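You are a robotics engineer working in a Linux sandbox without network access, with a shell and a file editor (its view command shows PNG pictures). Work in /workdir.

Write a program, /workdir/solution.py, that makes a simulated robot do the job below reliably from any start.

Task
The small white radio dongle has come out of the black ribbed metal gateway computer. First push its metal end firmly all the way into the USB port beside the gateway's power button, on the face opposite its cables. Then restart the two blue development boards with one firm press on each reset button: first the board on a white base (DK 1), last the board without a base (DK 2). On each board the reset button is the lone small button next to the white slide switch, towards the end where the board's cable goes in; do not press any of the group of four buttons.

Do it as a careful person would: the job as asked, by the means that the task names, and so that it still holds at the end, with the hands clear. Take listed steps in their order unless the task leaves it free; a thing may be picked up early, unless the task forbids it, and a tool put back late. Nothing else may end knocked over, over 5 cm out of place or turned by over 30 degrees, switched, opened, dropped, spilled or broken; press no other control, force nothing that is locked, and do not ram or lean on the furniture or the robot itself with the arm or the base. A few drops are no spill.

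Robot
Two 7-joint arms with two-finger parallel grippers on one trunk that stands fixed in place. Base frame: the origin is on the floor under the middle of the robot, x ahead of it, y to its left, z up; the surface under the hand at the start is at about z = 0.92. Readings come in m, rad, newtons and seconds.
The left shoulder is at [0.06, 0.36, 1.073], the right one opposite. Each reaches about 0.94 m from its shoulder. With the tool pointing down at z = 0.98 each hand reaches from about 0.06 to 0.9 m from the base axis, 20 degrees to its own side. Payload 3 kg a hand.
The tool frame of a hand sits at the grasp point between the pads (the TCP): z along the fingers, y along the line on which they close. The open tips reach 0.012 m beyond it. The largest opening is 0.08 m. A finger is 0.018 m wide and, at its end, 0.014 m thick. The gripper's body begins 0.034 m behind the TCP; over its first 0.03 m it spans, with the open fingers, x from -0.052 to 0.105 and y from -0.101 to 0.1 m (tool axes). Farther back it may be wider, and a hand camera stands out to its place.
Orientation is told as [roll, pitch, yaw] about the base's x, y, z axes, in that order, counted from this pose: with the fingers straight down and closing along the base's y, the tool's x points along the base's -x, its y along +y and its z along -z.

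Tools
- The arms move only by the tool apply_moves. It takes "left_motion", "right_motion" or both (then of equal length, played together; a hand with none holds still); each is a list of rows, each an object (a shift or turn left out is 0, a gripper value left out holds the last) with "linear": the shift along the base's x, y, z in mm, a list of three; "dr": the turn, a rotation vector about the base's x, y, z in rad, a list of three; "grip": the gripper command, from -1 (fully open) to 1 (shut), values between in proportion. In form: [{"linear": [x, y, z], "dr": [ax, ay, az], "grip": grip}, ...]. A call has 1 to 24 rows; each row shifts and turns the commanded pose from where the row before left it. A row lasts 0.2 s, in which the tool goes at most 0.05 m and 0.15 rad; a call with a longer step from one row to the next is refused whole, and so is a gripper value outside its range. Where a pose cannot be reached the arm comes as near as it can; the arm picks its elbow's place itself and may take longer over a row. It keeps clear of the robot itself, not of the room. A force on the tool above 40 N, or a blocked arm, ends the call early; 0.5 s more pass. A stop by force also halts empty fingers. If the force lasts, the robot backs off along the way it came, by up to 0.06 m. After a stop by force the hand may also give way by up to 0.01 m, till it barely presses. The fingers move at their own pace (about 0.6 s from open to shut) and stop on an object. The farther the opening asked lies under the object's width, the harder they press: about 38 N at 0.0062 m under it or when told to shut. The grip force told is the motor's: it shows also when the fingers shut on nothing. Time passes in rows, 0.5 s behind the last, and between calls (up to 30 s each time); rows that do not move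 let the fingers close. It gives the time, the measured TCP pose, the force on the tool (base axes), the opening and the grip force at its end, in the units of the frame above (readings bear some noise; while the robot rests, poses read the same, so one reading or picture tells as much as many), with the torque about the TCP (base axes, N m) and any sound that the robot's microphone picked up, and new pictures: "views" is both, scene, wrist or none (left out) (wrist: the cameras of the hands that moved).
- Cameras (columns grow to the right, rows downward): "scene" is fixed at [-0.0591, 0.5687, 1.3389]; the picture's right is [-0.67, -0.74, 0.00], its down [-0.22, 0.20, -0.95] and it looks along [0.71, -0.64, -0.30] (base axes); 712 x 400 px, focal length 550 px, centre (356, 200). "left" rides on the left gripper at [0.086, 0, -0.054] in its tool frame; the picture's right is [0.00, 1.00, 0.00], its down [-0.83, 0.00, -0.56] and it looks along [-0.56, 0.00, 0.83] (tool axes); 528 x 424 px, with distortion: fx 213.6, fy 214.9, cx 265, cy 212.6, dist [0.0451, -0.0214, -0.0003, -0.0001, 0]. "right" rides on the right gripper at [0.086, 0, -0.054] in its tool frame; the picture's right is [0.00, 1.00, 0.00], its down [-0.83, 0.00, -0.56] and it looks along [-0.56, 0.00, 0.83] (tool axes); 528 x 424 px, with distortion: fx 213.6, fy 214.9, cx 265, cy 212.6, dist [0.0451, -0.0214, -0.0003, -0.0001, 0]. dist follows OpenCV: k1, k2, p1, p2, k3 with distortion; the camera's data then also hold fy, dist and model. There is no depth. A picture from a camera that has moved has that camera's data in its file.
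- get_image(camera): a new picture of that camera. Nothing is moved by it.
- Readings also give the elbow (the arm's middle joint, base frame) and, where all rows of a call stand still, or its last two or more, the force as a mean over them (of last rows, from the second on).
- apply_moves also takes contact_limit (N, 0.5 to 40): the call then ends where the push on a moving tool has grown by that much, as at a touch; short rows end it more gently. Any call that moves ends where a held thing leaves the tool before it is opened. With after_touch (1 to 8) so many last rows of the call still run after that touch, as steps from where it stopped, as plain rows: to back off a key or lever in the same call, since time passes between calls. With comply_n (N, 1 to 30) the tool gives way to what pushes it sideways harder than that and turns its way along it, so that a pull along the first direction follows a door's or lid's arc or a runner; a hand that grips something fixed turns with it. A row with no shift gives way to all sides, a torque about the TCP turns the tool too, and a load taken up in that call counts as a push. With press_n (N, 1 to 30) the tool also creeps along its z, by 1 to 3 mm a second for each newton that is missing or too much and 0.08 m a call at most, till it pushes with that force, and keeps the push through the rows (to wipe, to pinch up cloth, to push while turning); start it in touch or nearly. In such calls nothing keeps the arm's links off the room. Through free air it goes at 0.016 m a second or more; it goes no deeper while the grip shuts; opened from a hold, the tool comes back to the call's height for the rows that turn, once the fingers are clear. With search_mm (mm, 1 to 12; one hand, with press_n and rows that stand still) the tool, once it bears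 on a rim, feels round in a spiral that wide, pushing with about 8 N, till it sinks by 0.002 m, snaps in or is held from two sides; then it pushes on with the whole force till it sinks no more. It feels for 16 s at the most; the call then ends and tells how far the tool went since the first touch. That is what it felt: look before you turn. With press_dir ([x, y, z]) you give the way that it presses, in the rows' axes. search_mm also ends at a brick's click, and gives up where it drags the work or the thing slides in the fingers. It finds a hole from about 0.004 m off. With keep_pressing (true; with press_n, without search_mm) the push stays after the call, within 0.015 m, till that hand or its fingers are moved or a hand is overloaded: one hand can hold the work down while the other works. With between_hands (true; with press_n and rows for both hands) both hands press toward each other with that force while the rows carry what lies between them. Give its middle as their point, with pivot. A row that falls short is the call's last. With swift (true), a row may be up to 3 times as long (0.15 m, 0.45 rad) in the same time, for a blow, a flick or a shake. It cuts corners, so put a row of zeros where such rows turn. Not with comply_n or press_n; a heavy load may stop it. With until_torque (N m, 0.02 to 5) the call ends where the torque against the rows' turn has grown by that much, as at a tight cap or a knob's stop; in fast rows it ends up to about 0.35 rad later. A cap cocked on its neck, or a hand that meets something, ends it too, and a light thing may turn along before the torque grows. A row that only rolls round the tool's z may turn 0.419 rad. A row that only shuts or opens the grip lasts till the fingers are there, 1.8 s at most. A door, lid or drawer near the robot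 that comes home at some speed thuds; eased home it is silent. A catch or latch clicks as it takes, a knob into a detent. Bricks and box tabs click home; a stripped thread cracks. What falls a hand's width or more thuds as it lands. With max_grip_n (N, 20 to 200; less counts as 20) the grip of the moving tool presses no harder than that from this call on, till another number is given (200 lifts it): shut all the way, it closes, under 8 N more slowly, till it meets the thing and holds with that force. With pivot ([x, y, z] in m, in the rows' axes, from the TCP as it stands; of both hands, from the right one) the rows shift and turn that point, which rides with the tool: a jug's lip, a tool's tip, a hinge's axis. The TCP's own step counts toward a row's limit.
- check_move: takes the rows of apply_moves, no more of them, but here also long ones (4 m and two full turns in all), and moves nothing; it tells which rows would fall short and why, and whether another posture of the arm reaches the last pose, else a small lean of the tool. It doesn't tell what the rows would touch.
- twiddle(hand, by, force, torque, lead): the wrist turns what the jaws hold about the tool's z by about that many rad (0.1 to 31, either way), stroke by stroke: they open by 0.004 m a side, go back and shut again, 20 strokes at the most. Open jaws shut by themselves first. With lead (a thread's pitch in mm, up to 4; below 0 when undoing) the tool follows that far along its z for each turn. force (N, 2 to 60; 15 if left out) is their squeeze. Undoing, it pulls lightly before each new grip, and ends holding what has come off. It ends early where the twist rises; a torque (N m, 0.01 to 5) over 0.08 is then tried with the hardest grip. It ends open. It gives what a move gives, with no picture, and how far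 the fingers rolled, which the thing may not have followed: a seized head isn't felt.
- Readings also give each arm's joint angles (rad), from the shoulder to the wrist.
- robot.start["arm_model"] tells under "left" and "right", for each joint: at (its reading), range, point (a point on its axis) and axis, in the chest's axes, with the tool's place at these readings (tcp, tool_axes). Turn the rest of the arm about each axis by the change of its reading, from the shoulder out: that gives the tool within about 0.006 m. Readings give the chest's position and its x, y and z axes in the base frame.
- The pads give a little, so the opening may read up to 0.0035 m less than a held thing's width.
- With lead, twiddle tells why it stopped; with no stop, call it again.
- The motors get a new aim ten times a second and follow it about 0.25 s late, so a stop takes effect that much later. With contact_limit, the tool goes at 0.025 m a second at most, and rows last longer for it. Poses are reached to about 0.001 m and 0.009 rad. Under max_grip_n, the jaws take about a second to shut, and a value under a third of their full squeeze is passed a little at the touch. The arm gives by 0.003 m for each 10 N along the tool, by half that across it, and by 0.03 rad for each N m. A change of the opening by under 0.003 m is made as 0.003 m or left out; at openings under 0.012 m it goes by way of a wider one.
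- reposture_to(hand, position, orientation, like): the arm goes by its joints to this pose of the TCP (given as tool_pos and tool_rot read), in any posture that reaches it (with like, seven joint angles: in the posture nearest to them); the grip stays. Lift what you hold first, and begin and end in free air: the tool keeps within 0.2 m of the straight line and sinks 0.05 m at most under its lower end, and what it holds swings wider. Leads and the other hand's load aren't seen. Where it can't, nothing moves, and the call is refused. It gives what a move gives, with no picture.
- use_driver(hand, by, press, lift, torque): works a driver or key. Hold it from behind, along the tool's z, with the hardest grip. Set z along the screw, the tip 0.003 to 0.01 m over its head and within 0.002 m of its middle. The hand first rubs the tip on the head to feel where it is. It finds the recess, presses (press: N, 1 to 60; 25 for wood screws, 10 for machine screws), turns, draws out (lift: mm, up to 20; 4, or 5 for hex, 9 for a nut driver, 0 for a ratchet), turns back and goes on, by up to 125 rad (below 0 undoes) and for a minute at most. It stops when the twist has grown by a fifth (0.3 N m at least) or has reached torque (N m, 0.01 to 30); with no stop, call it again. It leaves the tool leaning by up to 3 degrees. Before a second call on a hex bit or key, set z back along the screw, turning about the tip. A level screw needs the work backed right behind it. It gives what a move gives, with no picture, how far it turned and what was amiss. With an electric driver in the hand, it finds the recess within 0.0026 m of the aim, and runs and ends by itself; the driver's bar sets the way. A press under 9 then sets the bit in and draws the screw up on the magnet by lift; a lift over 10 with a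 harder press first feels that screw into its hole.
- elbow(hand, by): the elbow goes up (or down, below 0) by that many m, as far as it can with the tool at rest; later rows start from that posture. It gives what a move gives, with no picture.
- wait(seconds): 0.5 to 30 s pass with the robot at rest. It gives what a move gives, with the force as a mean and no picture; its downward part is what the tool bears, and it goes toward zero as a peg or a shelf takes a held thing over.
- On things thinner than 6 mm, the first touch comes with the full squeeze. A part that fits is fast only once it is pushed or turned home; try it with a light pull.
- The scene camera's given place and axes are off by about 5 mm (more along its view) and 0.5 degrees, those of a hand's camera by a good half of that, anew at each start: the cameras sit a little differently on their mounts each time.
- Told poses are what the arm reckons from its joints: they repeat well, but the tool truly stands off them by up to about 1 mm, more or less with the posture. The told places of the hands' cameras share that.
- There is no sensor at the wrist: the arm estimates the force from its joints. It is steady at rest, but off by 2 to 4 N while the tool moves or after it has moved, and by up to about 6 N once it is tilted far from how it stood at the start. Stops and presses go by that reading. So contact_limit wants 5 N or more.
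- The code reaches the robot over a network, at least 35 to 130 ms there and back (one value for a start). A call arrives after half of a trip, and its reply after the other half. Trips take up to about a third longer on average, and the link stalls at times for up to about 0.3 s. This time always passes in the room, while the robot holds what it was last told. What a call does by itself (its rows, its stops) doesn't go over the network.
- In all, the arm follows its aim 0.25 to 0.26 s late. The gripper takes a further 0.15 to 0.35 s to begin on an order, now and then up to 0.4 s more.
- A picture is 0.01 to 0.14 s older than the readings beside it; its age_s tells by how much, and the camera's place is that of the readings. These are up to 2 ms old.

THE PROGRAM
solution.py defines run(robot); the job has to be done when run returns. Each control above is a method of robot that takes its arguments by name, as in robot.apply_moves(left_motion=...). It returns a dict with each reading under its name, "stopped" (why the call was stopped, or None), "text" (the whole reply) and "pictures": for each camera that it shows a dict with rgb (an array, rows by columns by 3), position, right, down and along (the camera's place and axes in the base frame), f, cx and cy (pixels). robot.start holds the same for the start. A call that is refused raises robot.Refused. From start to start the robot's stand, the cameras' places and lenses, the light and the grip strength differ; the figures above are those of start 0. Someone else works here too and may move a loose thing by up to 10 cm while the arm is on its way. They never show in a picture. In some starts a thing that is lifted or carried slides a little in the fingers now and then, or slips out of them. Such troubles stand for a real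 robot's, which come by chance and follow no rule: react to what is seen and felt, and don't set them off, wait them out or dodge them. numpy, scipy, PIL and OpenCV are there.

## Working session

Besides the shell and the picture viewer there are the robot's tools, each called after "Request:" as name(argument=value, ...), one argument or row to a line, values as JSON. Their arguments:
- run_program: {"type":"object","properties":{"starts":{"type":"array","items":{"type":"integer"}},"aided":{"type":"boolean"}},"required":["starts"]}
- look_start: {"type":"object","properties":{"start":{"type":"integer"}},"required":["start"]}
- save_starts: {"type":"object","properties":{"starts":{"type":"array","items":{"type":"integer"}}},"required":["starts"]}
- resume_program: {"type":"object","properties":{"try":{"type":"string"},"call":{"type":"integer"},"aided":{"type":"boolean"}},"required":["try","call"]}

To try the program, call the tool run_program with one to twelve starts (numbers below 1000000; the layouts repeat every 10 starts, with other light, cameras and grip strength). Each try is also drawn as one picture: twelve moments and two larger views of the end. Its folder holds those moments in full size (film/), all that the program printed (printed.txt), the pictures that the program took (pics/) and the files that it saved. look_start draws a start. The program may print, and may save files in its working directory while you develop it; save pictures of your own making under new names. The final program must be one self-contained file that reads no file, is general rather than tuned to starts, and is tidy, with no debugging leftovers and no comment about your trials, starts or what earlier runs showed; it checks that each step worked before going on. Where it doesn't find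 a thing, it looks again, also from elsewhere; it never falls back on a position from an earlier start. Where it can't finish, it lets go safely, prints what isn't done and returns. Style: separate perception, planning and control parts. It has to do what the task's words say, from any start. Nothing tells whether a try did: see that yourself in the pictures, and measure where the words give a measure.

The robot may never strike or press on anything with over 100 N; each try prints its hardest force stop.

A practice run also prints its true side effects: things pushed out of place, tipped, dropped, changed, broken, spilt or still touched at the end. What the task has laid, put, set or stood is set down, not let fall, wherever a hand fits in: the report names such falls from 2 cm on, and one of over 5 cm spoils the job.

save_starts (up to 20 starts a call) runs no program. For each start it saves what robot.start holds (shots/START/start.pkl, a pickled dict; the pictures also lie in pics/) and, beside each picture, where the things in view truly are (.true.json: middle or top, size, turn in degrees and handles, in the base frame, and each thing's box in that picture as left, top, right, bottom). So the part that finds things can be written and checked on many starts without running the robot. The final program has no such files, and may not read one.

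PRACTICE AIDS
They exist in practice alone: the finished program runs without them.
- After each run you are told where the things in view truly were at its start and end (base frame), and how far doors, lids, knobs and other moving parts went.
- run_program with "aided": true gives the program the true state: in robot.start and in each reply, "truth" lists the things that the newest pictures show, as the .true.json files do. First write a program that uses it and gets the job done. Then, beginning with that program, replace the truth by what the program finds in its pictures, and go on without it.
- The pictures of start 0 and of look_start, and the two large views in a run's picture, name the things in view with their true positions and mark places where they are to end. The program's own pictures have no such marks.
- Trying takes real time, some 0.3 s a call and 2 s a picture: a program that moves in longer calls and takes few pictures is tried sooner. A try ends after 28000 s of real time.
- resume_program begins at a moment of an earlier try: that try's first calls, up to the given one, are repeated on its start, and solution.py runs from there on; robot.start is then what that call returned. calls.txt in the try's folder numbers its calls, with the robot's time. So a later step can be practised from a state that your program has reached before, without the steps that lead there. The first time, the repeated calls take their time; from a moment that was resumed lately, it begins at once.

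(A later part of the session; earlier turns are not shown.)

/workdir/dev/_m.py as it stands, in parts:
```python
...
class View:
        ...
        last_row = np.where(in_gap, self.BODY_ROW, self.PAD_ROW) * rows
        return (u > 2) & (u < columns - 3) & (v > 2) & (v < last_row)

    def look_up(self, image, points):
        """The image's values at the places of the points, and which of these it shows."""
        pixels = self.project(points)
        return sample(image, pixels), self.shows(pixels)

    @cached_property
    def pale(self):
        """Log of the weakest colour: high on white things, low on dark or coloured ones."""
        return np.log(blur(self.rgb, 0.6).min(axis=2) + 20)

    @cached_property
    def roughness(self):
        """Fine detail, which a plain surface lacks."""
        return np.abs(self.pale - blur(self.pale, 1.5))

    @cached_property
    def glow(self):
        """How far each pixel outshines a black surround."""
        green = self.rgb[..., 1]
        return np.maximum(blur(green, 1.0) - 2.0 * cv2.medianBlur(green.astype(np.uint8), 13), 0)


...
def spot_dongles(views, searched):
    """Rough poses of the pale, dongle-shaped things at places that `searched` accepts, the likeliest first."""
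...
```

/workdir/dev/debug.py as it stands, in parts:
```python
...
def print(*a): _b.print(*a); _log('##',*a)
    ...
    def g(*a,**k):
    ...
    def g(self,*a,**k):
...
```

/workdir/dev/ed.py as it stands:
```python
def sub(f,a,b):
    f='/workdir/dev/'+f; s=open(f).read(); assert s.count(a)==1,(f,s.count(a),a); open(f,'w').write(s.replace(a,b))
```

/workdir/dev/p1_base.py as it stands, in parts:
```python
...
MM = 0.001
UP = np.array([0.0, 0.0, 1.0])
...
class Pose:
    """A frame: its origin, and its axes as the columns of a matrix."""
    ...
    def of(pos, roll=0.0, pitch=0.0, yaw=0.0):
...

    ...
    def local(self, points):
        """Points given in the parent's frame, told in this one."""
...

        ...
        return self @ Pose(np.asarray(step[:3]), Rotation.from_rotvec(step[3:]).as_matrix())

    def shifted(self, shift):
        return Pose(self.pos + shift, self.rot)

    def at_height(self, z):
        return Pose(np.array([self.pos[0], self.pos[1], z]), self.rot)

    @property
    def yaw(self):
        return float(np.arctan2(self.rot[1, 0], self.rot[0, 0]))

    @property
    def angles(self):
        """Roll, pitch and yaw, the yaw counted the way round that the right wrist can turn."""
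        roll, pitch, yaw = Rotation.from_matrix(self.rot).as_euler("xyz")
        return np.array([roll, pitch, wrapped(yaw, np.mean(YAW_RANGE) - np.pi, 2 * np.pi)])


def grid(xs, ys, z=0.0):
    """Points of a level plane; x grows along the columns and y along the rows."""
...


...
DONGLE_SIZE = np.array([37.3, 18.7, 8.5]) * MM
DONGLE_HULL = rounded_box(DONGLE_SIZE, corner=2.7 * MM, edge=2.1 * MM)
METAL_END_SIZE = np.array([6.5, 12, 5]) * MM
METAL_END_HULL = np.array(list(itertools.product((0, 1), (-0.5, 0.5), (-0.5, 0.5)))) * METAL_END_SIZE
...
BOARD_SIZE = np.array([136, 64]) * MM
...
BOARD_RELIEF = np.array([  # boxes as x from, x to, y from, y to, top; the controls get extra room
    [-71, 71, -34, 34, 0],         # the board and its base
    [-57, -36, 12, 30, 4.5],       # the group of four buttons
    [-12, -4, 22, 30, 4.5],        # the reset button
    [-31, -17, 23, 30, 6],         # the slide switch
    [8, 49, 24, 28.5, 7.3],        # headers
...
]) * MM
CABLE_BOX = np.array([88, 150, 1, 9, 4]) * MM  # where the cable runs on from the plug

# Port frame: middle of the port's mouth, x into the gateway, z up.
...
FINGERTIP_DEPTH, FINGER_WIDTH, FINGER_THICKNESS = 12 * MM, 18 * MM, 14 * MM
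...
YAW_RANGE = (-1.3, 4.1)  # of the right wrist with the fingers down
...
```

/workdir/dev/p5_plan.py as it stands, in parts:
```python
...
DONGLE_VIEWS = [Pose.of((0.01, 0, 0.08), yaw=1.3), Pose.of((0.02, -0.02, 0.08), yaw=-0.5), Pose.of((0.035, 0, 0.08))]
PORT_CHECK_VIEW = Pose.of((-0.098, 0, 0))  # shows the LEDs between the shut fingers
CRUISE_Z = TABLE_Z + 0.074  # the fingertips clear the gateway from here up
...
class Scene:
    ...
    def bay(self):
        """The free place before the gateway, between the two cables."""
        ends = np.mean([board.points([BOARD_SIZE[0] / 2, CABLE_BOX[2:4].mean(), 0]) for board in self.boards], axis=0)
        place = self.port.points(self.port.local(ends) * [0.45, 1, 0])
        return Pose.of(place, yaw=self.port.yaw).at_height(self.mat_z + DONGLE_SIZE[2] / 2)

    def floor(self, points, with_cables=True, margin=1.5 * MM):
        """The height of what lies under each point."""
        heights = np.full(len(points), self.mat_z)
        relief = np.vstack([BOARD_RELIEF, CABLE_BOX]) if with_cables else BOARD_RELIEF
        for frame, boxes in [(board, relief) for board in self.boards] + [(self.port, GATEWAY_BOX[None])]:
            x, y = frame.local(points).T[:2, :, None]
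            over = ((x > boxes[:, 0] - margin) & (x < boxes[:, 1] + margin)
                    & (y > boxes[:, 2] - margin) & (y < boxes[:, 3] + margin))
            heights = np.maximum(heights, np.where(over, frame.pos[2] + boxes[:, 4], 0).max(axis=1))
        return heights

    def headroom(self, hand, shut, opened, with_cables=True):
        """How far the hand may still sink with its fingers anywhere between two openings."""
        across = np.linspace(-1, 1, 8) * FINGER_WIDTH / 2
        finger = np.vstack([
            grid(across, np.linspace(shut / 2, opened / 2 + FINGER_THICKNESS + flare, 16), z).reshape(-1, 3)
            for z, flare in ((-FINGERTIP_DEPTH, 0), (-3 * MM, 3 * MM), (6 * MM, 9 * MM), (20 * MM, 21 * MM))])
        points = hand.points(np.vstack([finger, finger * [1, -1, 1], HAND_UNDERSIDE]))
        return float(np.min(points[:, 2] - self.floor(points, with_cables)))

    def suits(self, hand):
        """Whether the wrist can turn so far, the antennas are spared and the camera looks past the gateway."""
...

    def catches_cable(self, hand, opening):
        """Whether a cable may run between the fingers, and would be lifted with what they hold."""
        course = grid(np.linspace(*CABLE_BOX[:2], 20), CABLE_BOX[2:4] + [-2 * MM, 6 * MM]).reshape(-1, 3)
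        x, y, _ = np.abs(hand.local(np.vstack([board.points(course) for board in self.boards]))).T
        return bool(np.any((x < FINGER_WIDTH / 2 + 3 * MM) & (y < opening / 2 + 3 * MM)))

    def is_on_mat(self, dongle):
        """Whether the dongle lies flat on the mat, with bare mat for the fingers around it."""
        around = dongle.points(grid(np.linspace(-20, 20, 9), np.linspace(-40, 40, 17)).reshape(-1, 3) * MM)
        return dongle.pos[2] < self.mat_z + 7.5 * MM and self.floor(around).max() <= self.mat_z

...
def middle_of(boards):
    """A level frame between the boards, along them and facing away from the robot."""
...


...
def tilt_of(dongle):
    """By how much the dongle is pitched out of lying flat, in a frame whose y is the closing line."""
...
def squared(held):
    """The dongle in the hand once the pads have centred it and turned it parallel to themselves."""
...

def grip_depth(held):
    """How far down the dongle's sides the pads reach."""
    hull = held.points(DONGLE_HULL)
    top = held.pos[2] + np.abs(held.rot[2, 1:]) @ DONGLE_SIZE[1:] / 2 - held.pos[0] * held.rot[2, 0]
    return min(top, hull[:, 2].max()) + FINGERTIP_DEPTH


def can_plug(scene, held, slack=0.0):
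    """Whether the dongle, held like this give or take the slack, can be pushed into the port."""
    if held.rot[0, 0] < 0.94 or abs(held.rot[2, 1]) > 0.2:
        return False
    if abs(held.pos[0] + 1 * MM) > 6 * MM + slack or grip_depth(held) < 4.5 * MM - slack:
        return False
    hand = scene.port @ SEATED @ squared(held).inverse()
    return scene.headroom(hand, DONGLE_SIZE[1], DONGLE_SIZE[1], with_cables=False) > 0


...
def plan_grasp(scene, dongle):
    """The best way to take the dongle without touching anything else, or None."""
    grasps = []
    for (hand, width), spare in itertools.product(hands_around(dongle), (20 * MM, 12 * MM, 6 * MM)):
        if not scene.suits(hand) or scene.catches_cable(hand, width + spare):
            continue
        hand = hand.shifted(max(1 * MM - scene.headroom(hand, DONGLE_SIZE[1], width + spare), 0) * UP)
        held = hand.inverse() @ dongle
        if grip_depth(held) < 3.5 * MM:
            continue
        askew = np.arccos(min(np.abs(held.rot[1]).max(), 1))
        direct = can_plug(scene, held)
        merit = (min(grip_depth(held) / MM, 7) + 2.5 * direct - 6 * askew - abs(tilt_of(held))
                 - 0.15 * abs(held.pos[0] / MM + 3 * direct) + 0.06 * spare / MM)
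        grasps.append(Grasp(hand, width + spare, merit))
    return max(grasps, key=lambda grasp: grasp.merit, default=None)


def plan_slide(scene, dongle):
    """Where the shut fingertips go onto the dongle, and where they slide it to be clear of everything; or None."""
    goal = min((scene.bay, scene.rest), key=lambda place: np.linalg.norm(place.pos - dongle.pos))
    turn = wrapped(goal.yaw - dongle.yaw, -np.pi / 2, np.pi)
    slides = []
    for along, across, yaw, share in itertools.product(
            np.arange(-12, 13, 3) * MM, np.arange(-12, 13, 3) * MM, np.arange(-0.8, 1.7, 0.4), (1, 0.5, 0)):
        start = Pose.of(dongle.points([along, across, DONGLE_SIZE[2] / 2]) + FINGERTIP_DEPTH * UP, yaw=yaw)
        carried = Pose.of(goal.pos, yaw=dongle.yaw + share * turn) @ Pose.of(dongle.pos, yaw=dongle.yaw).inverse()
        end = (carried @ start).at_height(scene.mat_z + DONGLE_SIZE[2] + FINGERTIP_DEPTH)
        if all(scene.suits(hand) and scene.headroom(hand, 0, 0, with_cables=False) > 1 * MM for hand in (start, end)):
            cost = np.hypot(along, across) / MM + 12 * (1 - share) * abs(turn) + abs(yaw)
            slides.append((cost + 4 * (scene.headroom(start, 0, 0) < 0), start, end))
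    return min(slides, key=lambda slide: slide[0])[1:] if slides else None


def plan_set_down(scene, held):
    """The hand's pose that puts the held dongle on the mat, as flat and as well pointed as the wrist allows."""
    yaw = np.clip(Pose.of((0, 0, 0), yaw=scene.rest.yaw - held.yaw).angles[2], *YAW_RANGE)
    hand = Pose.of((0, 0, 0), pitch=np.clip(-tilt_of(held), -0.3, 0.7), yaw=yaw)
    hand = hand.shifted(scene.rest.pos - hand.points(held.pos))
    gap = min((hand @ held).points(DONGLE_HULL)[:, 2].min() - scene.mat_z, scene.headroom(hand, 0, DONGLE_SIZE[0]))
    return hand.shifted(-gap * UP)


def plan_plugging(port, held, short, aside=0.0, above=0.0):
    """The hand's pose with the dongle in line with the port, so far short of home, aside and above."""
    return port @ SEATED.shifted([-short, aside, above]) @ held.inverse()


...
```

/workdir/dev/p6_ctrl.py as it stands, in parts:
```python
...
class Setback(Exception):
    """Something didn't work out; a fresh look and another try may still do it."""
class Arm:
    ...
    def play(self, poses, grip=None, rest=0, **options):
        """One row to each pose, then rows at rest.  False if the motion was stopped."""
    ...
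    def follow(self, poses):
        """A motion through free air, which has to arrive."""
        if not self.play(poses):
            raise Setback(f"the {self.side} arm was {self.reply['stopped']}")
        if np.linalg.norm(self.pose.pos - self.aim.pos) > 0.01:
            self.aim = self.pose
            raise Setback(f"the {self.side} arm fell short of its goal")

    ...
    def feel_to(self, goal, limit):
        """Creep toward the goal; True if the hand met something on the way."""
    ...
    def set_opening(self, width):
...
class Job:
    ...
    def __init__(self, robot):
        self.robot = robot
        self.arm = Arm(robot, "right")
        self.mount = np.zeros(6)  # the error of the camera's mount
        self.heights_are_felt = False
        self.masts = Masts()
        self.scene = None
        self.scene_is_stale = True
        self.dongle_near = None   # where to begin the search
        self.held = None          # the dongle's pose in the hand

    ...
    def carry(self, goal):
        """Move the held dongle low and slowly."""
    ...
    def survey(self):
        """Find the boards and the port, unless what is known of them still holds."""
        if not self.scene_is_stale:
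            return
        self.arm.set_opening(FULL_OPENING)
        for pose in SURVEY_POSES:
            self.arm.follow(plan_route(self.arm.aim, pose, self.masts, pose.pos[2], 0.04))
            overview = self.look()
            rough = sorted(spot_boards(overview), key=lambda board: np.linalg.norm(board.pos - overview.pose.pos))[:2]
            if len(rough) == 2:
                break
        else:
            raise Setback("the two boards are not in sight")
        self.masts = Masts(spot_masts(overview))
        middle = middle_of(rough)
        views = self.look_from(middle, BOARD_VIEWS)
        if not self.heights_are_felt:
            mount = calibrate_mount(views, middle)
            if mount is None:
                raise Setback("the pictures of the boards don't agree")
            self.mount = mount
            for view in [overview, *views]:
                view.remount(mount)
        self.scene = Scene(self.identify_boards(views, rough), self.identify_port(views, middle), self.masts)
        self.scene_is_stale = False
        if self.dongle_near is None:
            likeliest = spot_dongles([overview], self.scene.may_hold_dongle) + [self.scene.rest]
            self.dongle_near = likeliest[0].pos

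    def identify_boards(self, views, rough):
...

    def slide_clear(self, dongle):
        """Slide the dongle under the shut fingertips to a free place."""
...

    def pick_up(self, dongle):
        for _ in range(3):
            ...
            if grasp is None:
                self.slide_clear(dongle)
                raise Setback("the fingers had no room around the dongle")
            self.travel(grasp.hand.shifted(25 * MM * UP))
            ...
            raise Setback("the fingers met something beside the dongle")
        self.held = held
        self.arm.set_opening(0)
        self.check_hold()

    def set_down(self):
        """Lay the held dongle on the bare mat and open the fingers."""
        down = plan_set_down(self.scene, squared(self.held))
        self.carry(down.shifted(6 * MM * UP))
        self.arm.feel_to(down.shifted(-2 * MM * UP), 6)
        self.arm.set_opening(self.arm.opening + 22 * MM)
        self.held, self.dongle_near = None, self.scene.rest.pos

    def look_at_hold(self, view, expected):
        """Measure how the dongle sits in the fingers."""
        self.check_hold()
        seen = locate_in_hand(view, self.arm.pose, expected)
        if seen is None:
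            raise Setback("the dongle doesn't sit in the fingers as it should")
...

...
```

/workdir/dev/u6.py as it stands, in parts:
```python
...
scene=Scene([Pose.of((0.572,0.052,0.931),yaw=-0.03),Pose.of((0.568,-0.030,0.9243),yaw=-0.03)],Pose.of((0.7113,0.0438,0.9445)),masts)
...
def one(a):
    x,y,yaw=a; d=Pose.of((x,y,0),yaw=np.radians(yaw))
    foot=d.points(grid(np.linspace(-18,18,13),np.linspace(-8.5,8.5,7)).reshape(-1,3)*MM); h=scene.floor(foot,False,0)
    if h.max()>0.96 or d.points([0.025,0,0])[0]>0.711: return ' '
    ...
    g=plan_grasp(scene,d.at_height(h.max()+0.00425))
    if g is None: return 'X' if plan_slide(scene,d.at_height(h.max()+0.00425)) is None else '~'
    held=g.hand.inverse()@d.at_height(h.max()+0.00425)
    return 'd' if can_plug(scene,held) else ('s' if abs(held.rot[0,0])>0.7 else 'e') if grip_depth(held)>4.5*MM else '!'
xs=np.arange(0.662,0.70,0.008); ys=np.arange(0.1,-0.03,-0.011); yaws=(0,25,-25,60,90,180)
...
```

```bash
cd /workdir; grep AGE runs/024_start33/log.txt; grep -h "##\|locate_dongle\|plan_grasp\|plan_slide" runs/024_start33/log.txt runs/024_start18/log.txt | cut -c1-120;  grep -A11 -m1 ">> slide_clear" runs/024_start18/log.txt | cut -c1-130; grep -A11 -m2 ">> slide_clear" runs/024_start33/log.txt | cut -c1-130; grep -B6 -A2 "40 N" runs/024_start33/log.txt | cut -c1-150; grep -B6 "passed its" runs/024_start33/log.txt | cut -c1-150
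```

```text
  AGE px -0.40 0.37 told [-0.1  0.1  0.3] [ 1.4  1.3 -0.2]
  AGE px 0.12 -0.20 told [ 0.  -0.1 -0.5] [-1.6 -0.2  0.6]
  AGE px -0.42 0.06 told [-0.3 -0.1 -0.1] [-0.2 -1.2  2.7]
  AGE px 0.18 -0.14 told [ 0.1 -0.1  0. ] [-0.4  0.8 -2.1]
  AGE px 0.22 0.09 told [ 0.  -0.1 -0.1] [ 0.3  0.4 -1.8]
  AGE px 0.41 -0.00 told [ 0.  -0.2  0. ] [ 0.2 -0.8  1.7]
  AGE px -0.07 -0.90 told [ 0.1 -0.1 -0.2] [-1.8 -0.4  0.4]
  AGE px -0.03 0.23 told [-0.1  0.  -0.1] [ 0.  -1.9  2.2]
  AGE px 0.56 0.07 told [-0.1 -0.5  0. ] [-1.2  1.7 -2.4]
  AGE px -0.01 0.10 told [0.7 0.  0.3] [ 2.6 -0.1 -0.3]
  AGE px -0.03 -0.03 told [-0.5  0.1 -0.3] [-1.9 -0.2  0.1]
  AGE px -0.25 -0.04 told [-0.1  0.1  0.2] [-0.8 -1.7  2.6]
  AGE px 0.08 0.31 told [-0.2 -0.2 -0.1] [ 0.   1.6 -2.5]
  AGE px -0.16 -0.04 told [-0.1  0.1  0. ] [-0.4 -1.3  2.4]
  > locate_dongle <[381.7  -0.8 925.9] [-0.   0.1 -0.1]>
  > plan_grasp <[384.7  -0.8 934.9] [ 0.   0.1 -0.1]> open 39 merit 10.7
## DROP 0 43
  > locate_dongle <[606.3 -10.3 934.9] [ 27.2  23.3 -36.1]>
  > plan_grasp <[603.7 -13.9 948.7] [ 0.   0.  53.9]> open 62 merit 4.1
## Setback: the dongle is not in the fingers.
  > locate_dongle <[614.  -19.6 932.2] [ -1.2  26.8 -52.1]>
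  > plan_grasp None
  > plan_slide [<[615.2 -21.1 948. ] [  0.    0.  -45.8]> <[630.9 -38.1 940.9] [0.  0.  6.2]>]
## Setback: the fingers had no room around the dongle.
  > locate_dongle <[614.2 -19.8 932.3] [ -0.3  27.1 -51.3]>
  > plan_grasp None
  > plan_slide [<[615.4 -21.3 948. ] [  0.    0.  -45.8]> <[630.9 -38.2 940.9] [0.  0.  5.4]>]
## Setback: the fingers had no room around the dongle.
  > locate_dongle <[614.4 -20.1 932.2] [ -1.2  26.2 -51.7]>
  > plan_grasp None
  > plan_slide [<[615.6 -21.5 948. ] [  0.    0.  -45.8]> <[630.9 -38.1 940.9] [0.  0.  5.7]>]
## Setback: the fingers had no room around the dongle.
  > locate_dongle <[614.3 -20.6 931.9] [ -0.8  26.4 -51.8]>
  > plan_grasp None
  > plan_slide [<[615.5 -22.  947.7] [  0.    0.  -22.9]> <[630.9 -38.1 940.9] [ 0.   0.  28.8]>]
## Setback: the fingers had no room around the dongle.
  > locate_dongle <[615.1 -23.9 924.6] [ -0.    0.  -49.7]>
  > plan_grasp None
  > plan_slide [<[615.1 -23.9 940.9] [  0.    0.  -22.9]> <[629.  -38.2 940.9] [ 0.   0.  26.7]>]
## Setback: the fingers had no room around the dongle.
  > locate_dongle <[431.   50.9 925.4] [-0.   0.2  0.1]>
  > plan_grasp <[434.1  50.9 934.4] [0.  0.2 0.1]> open 39 merit 10.7
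## DROP 0 30
  > locate_dongle <[662.1  36.7 924.5] [-0.1  0.  -5.8]>
  > plan_grasp None
  > plan_slide [<[661.8  33.7 940.8] [0. 0. 0.]> <[678.8  12.3 940.8] [0. 0. 6.]>]
## Setback: the fingers had no room around the dongle.
  > locate_dongle <[676.   23.1 924.5] [-0.   0.1 -1.3]>
  > plan_grasp None
  > plan_slide [<[676.   23.1 940.8] [0. 0. 0.]> <[678.8  15.3 940.8] [0.  0.  1.5]>]
## Setback: the fingers had no room around the dongle.
  > locate_dongle <[673.   28.3 924.5] [-0.1  0.1 -0.4]>
  > plan_grasp None
  > plan_slide [<[673.   28.3 940.8] [0. 0. 0.]> <[678.8  15.3 940.8] [0.  0.  0.7]>]
## Setback: the fingers had no room around the dongle.
  > locate_dongle <[673.1  30.6 924.5] [-0.1  0.1  0.4]>
  > plan_grasp None
  > plan_slide [<[673.1  30.6 940.8] [0. 0. 0.]> <[678.8  15.3 940.8] [ 0.   0.  -0.1]>]
## Setback: the fingers had no room around the dongle.
  > locate_dongle <[674.   32.1 924.5] [-0.   0.1  0.7]>
  > plan_grasp None
  > plan_slide [<[674.   32.1 940.8] [0. 0. 0.]> <[678.8  15.3 940.8] [ 0.   0.  -0.5]>]
## Setback: the fingers had no room around the dongle.
  > locate_dongle <[674.3  31.5 924.5] [-0.1  0.1  0.8]>
  > plan_grasp None
  > plan_slide [<[674.3  31.6 940.8] [0. 0. 0.]> <[678.8  15.3 940.8] [ 0.   0.  -0.6]>]
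## Setback: the fingers had no room around the dongle.
>> slide_clear
  > plan_slide [<[661.8  33.7 940.8] [0. 0. 0.]> <[678.8  12.3 940.8] [0. 0. 6.]>]
107.3 [668.   22.9 962.5] [0. 0. 0.] F[-0.5 -1.1 -0.8] w79.8 g0  
108.7 [668.1  22.9 962.7] [0. 0. 0.] F[-0.6 -1.  -0.6] w0.0 g29  
111.6 [668.   22.9 942.6] [-0.  0.  0.] F[-0.8 -0.9 -0.6] w0.0 g29  
112.8 [660.5  32.7 942.3] [0. 0. 0.] F[-0.6 -1.  -0.2] w0.0 g29  
114.3 [660.5  32.5 941. ] [0. 0. 0.] F[-0.5 -1.   0.8] w0.0 g28  the force on the tool changed by  
115.6 [661.  33. 941.] [0. 0. 0.] F[-0.6 -0.9  0.7] w0.0 g29  the force on the tool changed by  
119.0 [677.8  14.  941.2] [ 0. -0.  6.] F[-3.5  2.9  6.6] w0.0 g28  
120.2 [678.7  11.  989.9] [ 0. -0.  6.] F[-0.7 -0.6  0.5] w0.0 g29  
## Setback: the fingers had no room around the dongle.
>> find_dongle
>> slide_clear
  > plan_slide [<[615.2 -21.1 948. ] [  0.    0.  -45.8]> <[630.9 -38.1 940.9] [0.  0.  6.2]>]
128.3 [623.6 -30.4 978.6] [  1.  -0. -46.] F[-0.8  0.8  6.1] w79.8 g0  
130.1 [623.2 -30.9 975.7] [  0.  -0. -46.] F[-1.3 -0.5  0.4] w0.0 g23  
132.8 [623.  -30.9 956.4] [  0.  -0. -46.] F[-1.1  0.8  0.1] w0.0 g22  
134.0 [614.6 -22.6 956.3] [  0.  -0. -46.] F[-0.6  0.4 -0.3] w0.0 g22  
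135.5 [615.  -22.3 952.5] [  0.  -0. -46.] F[-1.2  1.1  1.8] w0.0 g22  the force on the tool changed by  
136.8 [615.2 -22.1 952.5] [  0.  -0. -46.] F[-0.5  1.1  1.2] w0.0 g23  the force on the tool changed by  
140.6 [630.6 -38.  944.9] [0. 0. 7.] F[-1.5  1.4  1.6] w0.0 g23  
141.7 [630.1 -38.  994.5] [0. 0. 6.] F[-1.  0. -1.] w0.0 g23  
## Setback: the fingers had no room around the dongle.
>> find_dongle
--
>> slide_clear
  > plan_slide [<[615.4 -21.3 948. ] [  0.    0.  -45.8]> <[630.9 -38.2 940.9] [0.  0.  5.4]>]
160.2 [622.7 -30.4 979. ] [  0.  -0. -46.] F[-0.5  1.1  3.8] w79.8 g0  
161.8 [622.5 -31.3 977.3] [ -0.  -0. -46.] F[-0.9  0.1 -1.5] w0.0 g20  
164.5 [622.3 -30.8 957.7] [ -0.  -0. -46.] F[-0.6  0.4  1.3] w0.0 g20  
165.9 [614.4 -22.3 958.2] [ -0.  -0. -46.] F[-0.4 -0.2  0.3] w0.0 g21  
167.7 [614.6 -22.1 952.5] [ -0.  -0. -46.] F[-0.6  1.2  0.7] w0.0 g21  the force on the tool changed by  
169.0 [614.8 -21.8 952.5] [ -0.  -0. -46.] F[-0.1  0.2 -0.2] w0.0 g21  the force on the tool changed by  
172.8 [630.1 -38.2 945. ] [-0.  0.  5.] F[-0.8  2.3  2.2] w0.0 g20  
174.0 [630.  -38.9 993.4] [-0.  0.  5.] F[-0.9  2.  -1.4] w0.0 g21  
## Setback: the fingers had no room around the dongle.
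>> find_dongle
102.8 [603.4 -13.7 972.3] [ 0.  0. 54.] F[-1.9 -0.2  0.4] w61.9 g0  
  pic k023 ([0.606, -0.01, 0.935], -48.0, 68)
  > follow_dongle <[606.4 -10.2 935. ] [ 27.5  22.9 -35.3]>
103.6 [603.4 -13.6 955.1] [-0.  0. 54.] F[-1.   0.5  1.5] w61.9 g0  
104.4 [603.4 -13.7 956.5] [ 0.  0. 54.] F[-1.6  1.1 -1.3] w61.9 g0  
105.9 [603.6 -13.9 948.7] [ 0.  0. 54.] F[-1.2  1.6  0. ] w61.9 g0  
107.1 [603.4  -9.2 958.4] [-1. -0. 54.] F[-0.9  1.5 -0.5] w0.0 g23  the force on the tool passed its  
```

```bash
cd /workdir/dev; grep -h -B1 "held thing left" ../runs/0*/log.txt | grep -v "^--\|EXTRA\|##\|>>\|  >" | cut -c1-75 | head -20; python - <<'E'
from ed import sub
def cut(f,a,b,new=''):
    s=open(f).read(); i=s.index(a); j=s.index(b,i); open(f,'w').write(s[:i]+new+s[j:])
cut('p5_plan.py','def plan_slide(','def plan_set_down(')
cut('p6_ctrl.py','    def slide_clear(','    def pick_up(')
sub('debug.py',' plan_slide',''); sub('debug.py',' slide_clear','')
sub('p6_ctrl.py','''                self.slide_clear(dongle)
                raise Setback("the fingers had no room''','''                self.scene_is_stale = True
                raise Setback("the fingers have no room''')
sub('p1_base.py','''CABLE_BOX = np.array([88, 150, 1, 9, 4]) * MM  # where the cable runs on from the plug
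''','''CABLE_START = np.array([88, 4, 0]) * MM
''')
sub('p1_base.py','''METAL_END_SIZE =''','''DONGLE_SKIN = np.vstack([np.clip(DONGLE_HULL, [x, -1, -1], [x, 1, 1]) for x in np.arange(-18, 19, 3) * MM])[::5]
METAL_END_SIZE =''')
sub('p5_plan.py','''board.points([BOARD_SIZE[0] / 2, CABLE_BOX[2:4].mean(), 0])''','''board.points([BOARD_SIZE[0] / 2, CABLE_START[1], 0])''')
sub('p5_plan.py','''    def floor(self, points, with_cables=True, margin=1.5 * MM):''','''    @cached_property
    def cables(self):
        """Points where the cables may run: on from the plugs, straight or bending away from each other."""
        points = []
        for board, other in itertools.permutations(self.boards):
            outward = -np.sign(board.local(other.pos)[1])
            for run, bend in itertools.product(np.arange(0, 60, 3) * MM, (0, 0.2, 0.4)):
                points.append(board.points(CABLE_START + [run, outward * bend * run, 0]))
        return np.array(points)

    def floor(self, points, margin=1.5 * MM):''')
sub('p5_plan.py','''        relief = np.vstack([BOARD_RELIEF, CABLE_BOX]) if with_cables else BOARD_RELIEF
''','')
sub('p5_plan.py','(board, relief)','(board, BOARD_RELIEF)')
sub('p5_plan.py',', opened, with_cables=True',', opened')
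sub('p5_plan.py','self.floor(points, with_cables)','self.floor(points)')
sub('p5_plan.py',', with_cables=False) > 0',') > 0')
cut('p5_plan.py','        course = grid(','    def is_on_mat','''        x, y, _ = np.abs(hand.local(self.cables)).T
        return bool(np.any((x < FINGER_WIDTH / 2 + 3 * MM) & (y < opening / 2 + 9 * MM)))

''')
cut('p5_plan.py','def grip_depth(','def can_plug(','''def grip_depth(held):
    """How far down the dongle's sides the pads reach, on the side where it is less."""
    skin = held.points(DONGLE_SKIN)
    x, y, z = skin[np.abs(skin[:, 0]) < FINGER_WIDTH / 2].T
    if len(x) == 0:
        return 0.0
    tops = [z[side & (np.abs(x) < np.abs(x[side]).min() + 4 * MM)].max()
            for side in (y > y.max() - 3 * MM, y < y.min() + 3 * MM)]
    return min(tops) + FINGERTIP_DEPTH


''')
sub('p5_plan.py','''        if not scene.suits(hand) or scene.catches_cable(hand, width + spare):
''','''        if not scene.suits(hand):
''')
sub('p5_plan.py','''                 - 0.15 * abs(held.pos[0] / MM + 3 * direct) + 0.06 * spare / MM)''','''                 - 0.15 * abs(held.pos[0] / MM + 3 * direct) + 0.06 * spare / MM
                 - 2 * scene.catches_cable(hand, width + spare))''')
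cut('p5_plan.py','def plan_set_down(','def plan_plugging(','''def plan_set_down(scene, held, place, yaw):
    """The hand's pose at the given yaw that puts the held dongle on the mat, as flat as the hand allows."""
    for share in (1, 0.5, 0):
        hand = Pose.of((0, 0, 0), pitch=share * np.clip(-tilt_of(held), -0.3, 0.7), yaw=yaw)
        hand = hand.shifted(place - hand.points(held.pos))
        hand = hand.shifted((scene.mat_z - (hand @ held).points(DONGLE_HULL)[:, 2].min()) * UP)
        room = scene.headroom(hand, 0, np.ptp(held.points(DONGLE_HULL)[:, 1]) + 8 * MM)
        if room > -3 * MM:
            break
    return hand.shifted(max(-room, 0) * UP)


def plan_laying_out(scene, held, rest):
    """Set the dongle down on the open mat, pointing at the gateway as well as the wrist allows."""
    yaw = np.clip(Pose.of((0, 0, 0), yaw=scene.port.yaw - held.yaw).angles[2], *YAW_RANGE)
    return plan_set_down(scene, held, rest, yaw)


''')
sub('p5_plan.py','''    @property
    def rest(self):
        """The dongle lying on the bare mat in front of the boards, its metal end toward the gateway."""
        place = middle_of(self.boards).points([-0.125, 0, 0])
        return Pose.of(place, yaw=self.port.yaw).at_height(self.mat_z + DONGLE_SIZE[2] / 2)

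''','')
sub('p5_plan.py','''        place = self.port.points(self.port.local(ends) * [0.45, 1, 0])
        return Pose.of(place, yaw=self.port.yaw).at_height(self.mat_z + DONGLE_SIZE[2] / 2)
''','''        return self.port.points(self.port.local(ends) * [0.5, 1, 0])
''')
sub('p5_plan.py','''PORT_CHECK_VIEW =''','''REST = np.array([-0.125, 0, 0])  # open mat, from the middle between the boards
PORT_CHECK_VIEW =''')
sub('p6_ctrl.py','''        if self.dongle_near is None:
            likeliest = spot_dongles([overview], self.scene.may_hold_dongle) + [self.scene.rest]
            self.dongle_near = likeliest[0].pos
''','''        if self.rest is None:
            self.rest = middle_of(self.scene.boards).points(REST)
            seen = spot_dongles([overview], self.scene.may_hold_dongle)
            self.dongle_near = seen[0].pos if seen else self.rest
''')
sub('p6_ctrl.py','''        self.dongle_near = None   # where''','''        self.rest = None          # where the dongle can be laid down
        self.tangled = False      # whether a cable may have been caught between the fingers
        self.dongle_near = None   # where''')
sub('p6_ctrl.py','''        self.held = held
''','''        self.held, self.tangled = held, self.scene.catches_cable(grasp.hand, grasp.opening)
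''')
cut('p6_ctrl.py','    def set_down(','    def look_at_hold(','''    def set_down(self):
        """Lay the held dongle on the mat and open the fingers; close by if a cable would be dragged along."""
        held = squared(self.held)
        if self.tangled:
            down = plan_set_down(self.scene, held, self.scene.bay, self.scene.port.yaw)
        else:
            down = plan_laying_out(self.scene, held, self.rest)
        self.carry(down.shifted(6 * MM * UP))
        self.arm.feel_to(down.shifted(-2 * MM * UP), 6)
        self.arm.set_opening(self.arm.opening + (9 if self.tangled else 20) * MM)
        self.held, self.dongle_near = None, down.points(held.pos)

''')
sub('p6_ctrl.py','''        if not self.play(poses):
            raise''','''        if not self.play(poses, rest=1):
            raise''')
sub('u6.py',"return 'X' if plan_slide(scene,d.at_height(h.max()+0.00425)) is None else '~'","return 'X'")
sub('u6.py',"foot,False,0","foot,0")
sub('u6.py',"    return 'd' if","    return (str.upper if scene.catches_cable(g.hand,g.opening) else str)('d' if"); sub('u6.py',"else '!'","else '!')")
E
python - <<'E'
from u1 import *
print(len(DONGLE_SKIN))
for args in [dict(),dict(roll=0.3),dict(pitch=0.3),dict(yaw=np.pi/2),dict(yaw=np.pi/2,pitch=0.4),dict(yaw=np.pi/2,roll=0.3),dict(roll=np.pi/2),dict(yaw=0.4)]:
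    print(args,[round(grip_depth(Pose.of((x,0,-0.009),**args))*1e3,1) for x in (0,-0.003,0.006,-0.015)])
E
python u6.py
```

```text
t 7.6 p [0.384, -0.0507, 0.9637] rot [0.0, 0.0, 0.0] F [-0.2, -1.6, 0.1] T 
t 9.8 p [0.5958, -0.0683, 0.9646] rot [-0.001, 0.002, 0.0] F [-0.4, 0.2, 2.
key [0.6361, -0.2372, 1.1793]
t 9.8 p [0.6012, 0.0355, 0.9642] rot [-0.002, 0.004, 0.0] F [-0.5, 4.4, -0.
t 158.8 p [0.5976, -0.061, 0.9459] rot [0.0, 0.0, 0.0] F [0.9, 0.6, -3.0] T
t 159.8 p [0.5894, -0.0611, 0.9455] rot [0.0, -0.002, 0.0] F [2.0, 0.3, -1.
 57.3 [594.8 -58.2 964.3] [-0.  0. -0.] F[-0.6 -0.6  0.5] w0.0 g30  the hel
119.5 [566.2 -61.4 964. ] [0. 0. 0.] F[-1.  -0.9 -0.3] w0.0 g29  the held t
 52.0 [433.8  48.8 933.8] [0. 0. 0.] F[-0.2  0.2  0.8] w18.0 g40  
 54.6 [594.6  43.6 964.7] [0. 0. 0.] F[-0.4  0.8  0.7] w0.0 g29  the held t
 79.2 [540.2  44.6 951. ] [ -0. -14.   7.] F[-0.4  0.5  0.4] w18.0 g40  
 81.0 [612.8  43.2 964.8] [-0. -0.  0.] F[-0.3 -0.3  0.9] w0.0 g31  the hel
416
{} [np.float64(7.3), np.float64(7.3), np.float64(7.3), np.float64(7.3)]
{'roll': 0.3} [np.float64(4.9), np.float64(4.9), np.float64(4.9), np.float64(4.9)]
{'pitch': 0.3} [np.float64(8.8), np.float64(7.1), np.float64(10.6), np.float64(3.5)]
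{'yaw': 1.5707963267948966} [np.float64(7.3), np.float64(7.3), np.float64(7.3), np.float64(7.3)]
{'yaw': 1.5707963267948966, 'pitch': 0.4} [np.float64(1.1), np.float64(1.1), np.float64(1.1), np.float64(1.1)]
{'yaw': 1.5707963267948966, 'roll': 0.3} [np.float64(9.2), np.float64(4.9), np.float64(9.2), np.float64(4.9)]
{'roll': 1.5707963267948966} [np.float64(10.8), np.float64(10.8), np.float64(10.8), np.float64(10.8)]
{'yaw': 0.4} [np.float64(7.3), np.float64(7.3), np.float64(7.3), np.float64(7.3)]
0.100 Xsd   | XXss  | Xsdd  | ssssX | ddssE | Xsss 
0.089 Xsd   | XXSS  | XSdd  | XXXXX | dsXXE | Xsss 
0.078 XSD   |  XSS  |  SDD  |  XXXX | XXXXE | XSSS 
0.067   D   |    D  |  SDD  |    XX |   XXE |   SS 
0.056       |    D  |    D  |   XXX |   EEE |    S 
0.045       |   DD  |    D  |   XXX |   EEE |    S 
0.034 SDD   |  SDD  |   DD  |  XXXX |   EEE | SSSS 
0.023 sdd   |  sdd  |  ddd  | XXsXX | XEEEE | ssss 
0.012 ddd   | dddd  | dddd  | XXsXX | Xeeee | ssss 
0.001 ddd   | dddd  | Ssdd  | XsSXX | XEEEE | ssss 
-0.010 DDD   |   DD  | SDDD  |   SXX |  EEEE | SSSS 
-0.021       |   DD  |   DD  |   XSX |  EEEE |    S 
54.4670033454895
0.9180359840393066
```

```bash
cd /workdir; ls; ls dev; wc -l dev/p*.py; cat dev/mk.sh; cat dev/cfg.py
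```

```text
__pycache__
dev
m_left0.png
m_left1.png
m_right0.png
m_right1.png
m_scene0.png
m_scene1.png
pics
runs
shots
solution.py
start0
v1.png
v2.png
_m.py
age.py
ba.py
cfg.py
collect.py
corr0.npy
corr1.npy
corr2.npy
crop.py
debug.py
drops.py
ed.py
geo.py
kin.py
kin2.py
lib.py
mk.sh
mont.py
mount10.npy
mount11.npy
mount13.npy
mount6.npy
mount9.npy
o1.py
p1_base.py
p2_cam.py
p3_port.py
p4_dongle.py
p5_plan.py
p6_ctrl.py
pk.py
sl.py
sum.sh
t0.py
t1.py
t2.py
t3.py
t4.py
t5.py
t6.py
t7.py
t8.py
tb.py
u1.py
u2.py
u3.py
u4.py
u5.py
u6.py
u7.py
u8.py
  143 dev/p1_base.py
  287 dev/p2_cam.py
   95 dev/p3_port.py
  173 dev/p4_dongle.py
  250 dev/p5_plan.py
  426 dev/p6_ctrl.py
    7 dev/pk.py
 1381 total
#!/bin/bash
cd /workdir; cat dev/p[0-9]_*.py > solution.py; for f in "$@"; do cat dev/$f.py >> solution.py; done; python -m py_compile solution.py; wc -l solution.py
SEED=1; COUNT=8; SHORT=(0.01,0.055); YAWSD=0.25
```

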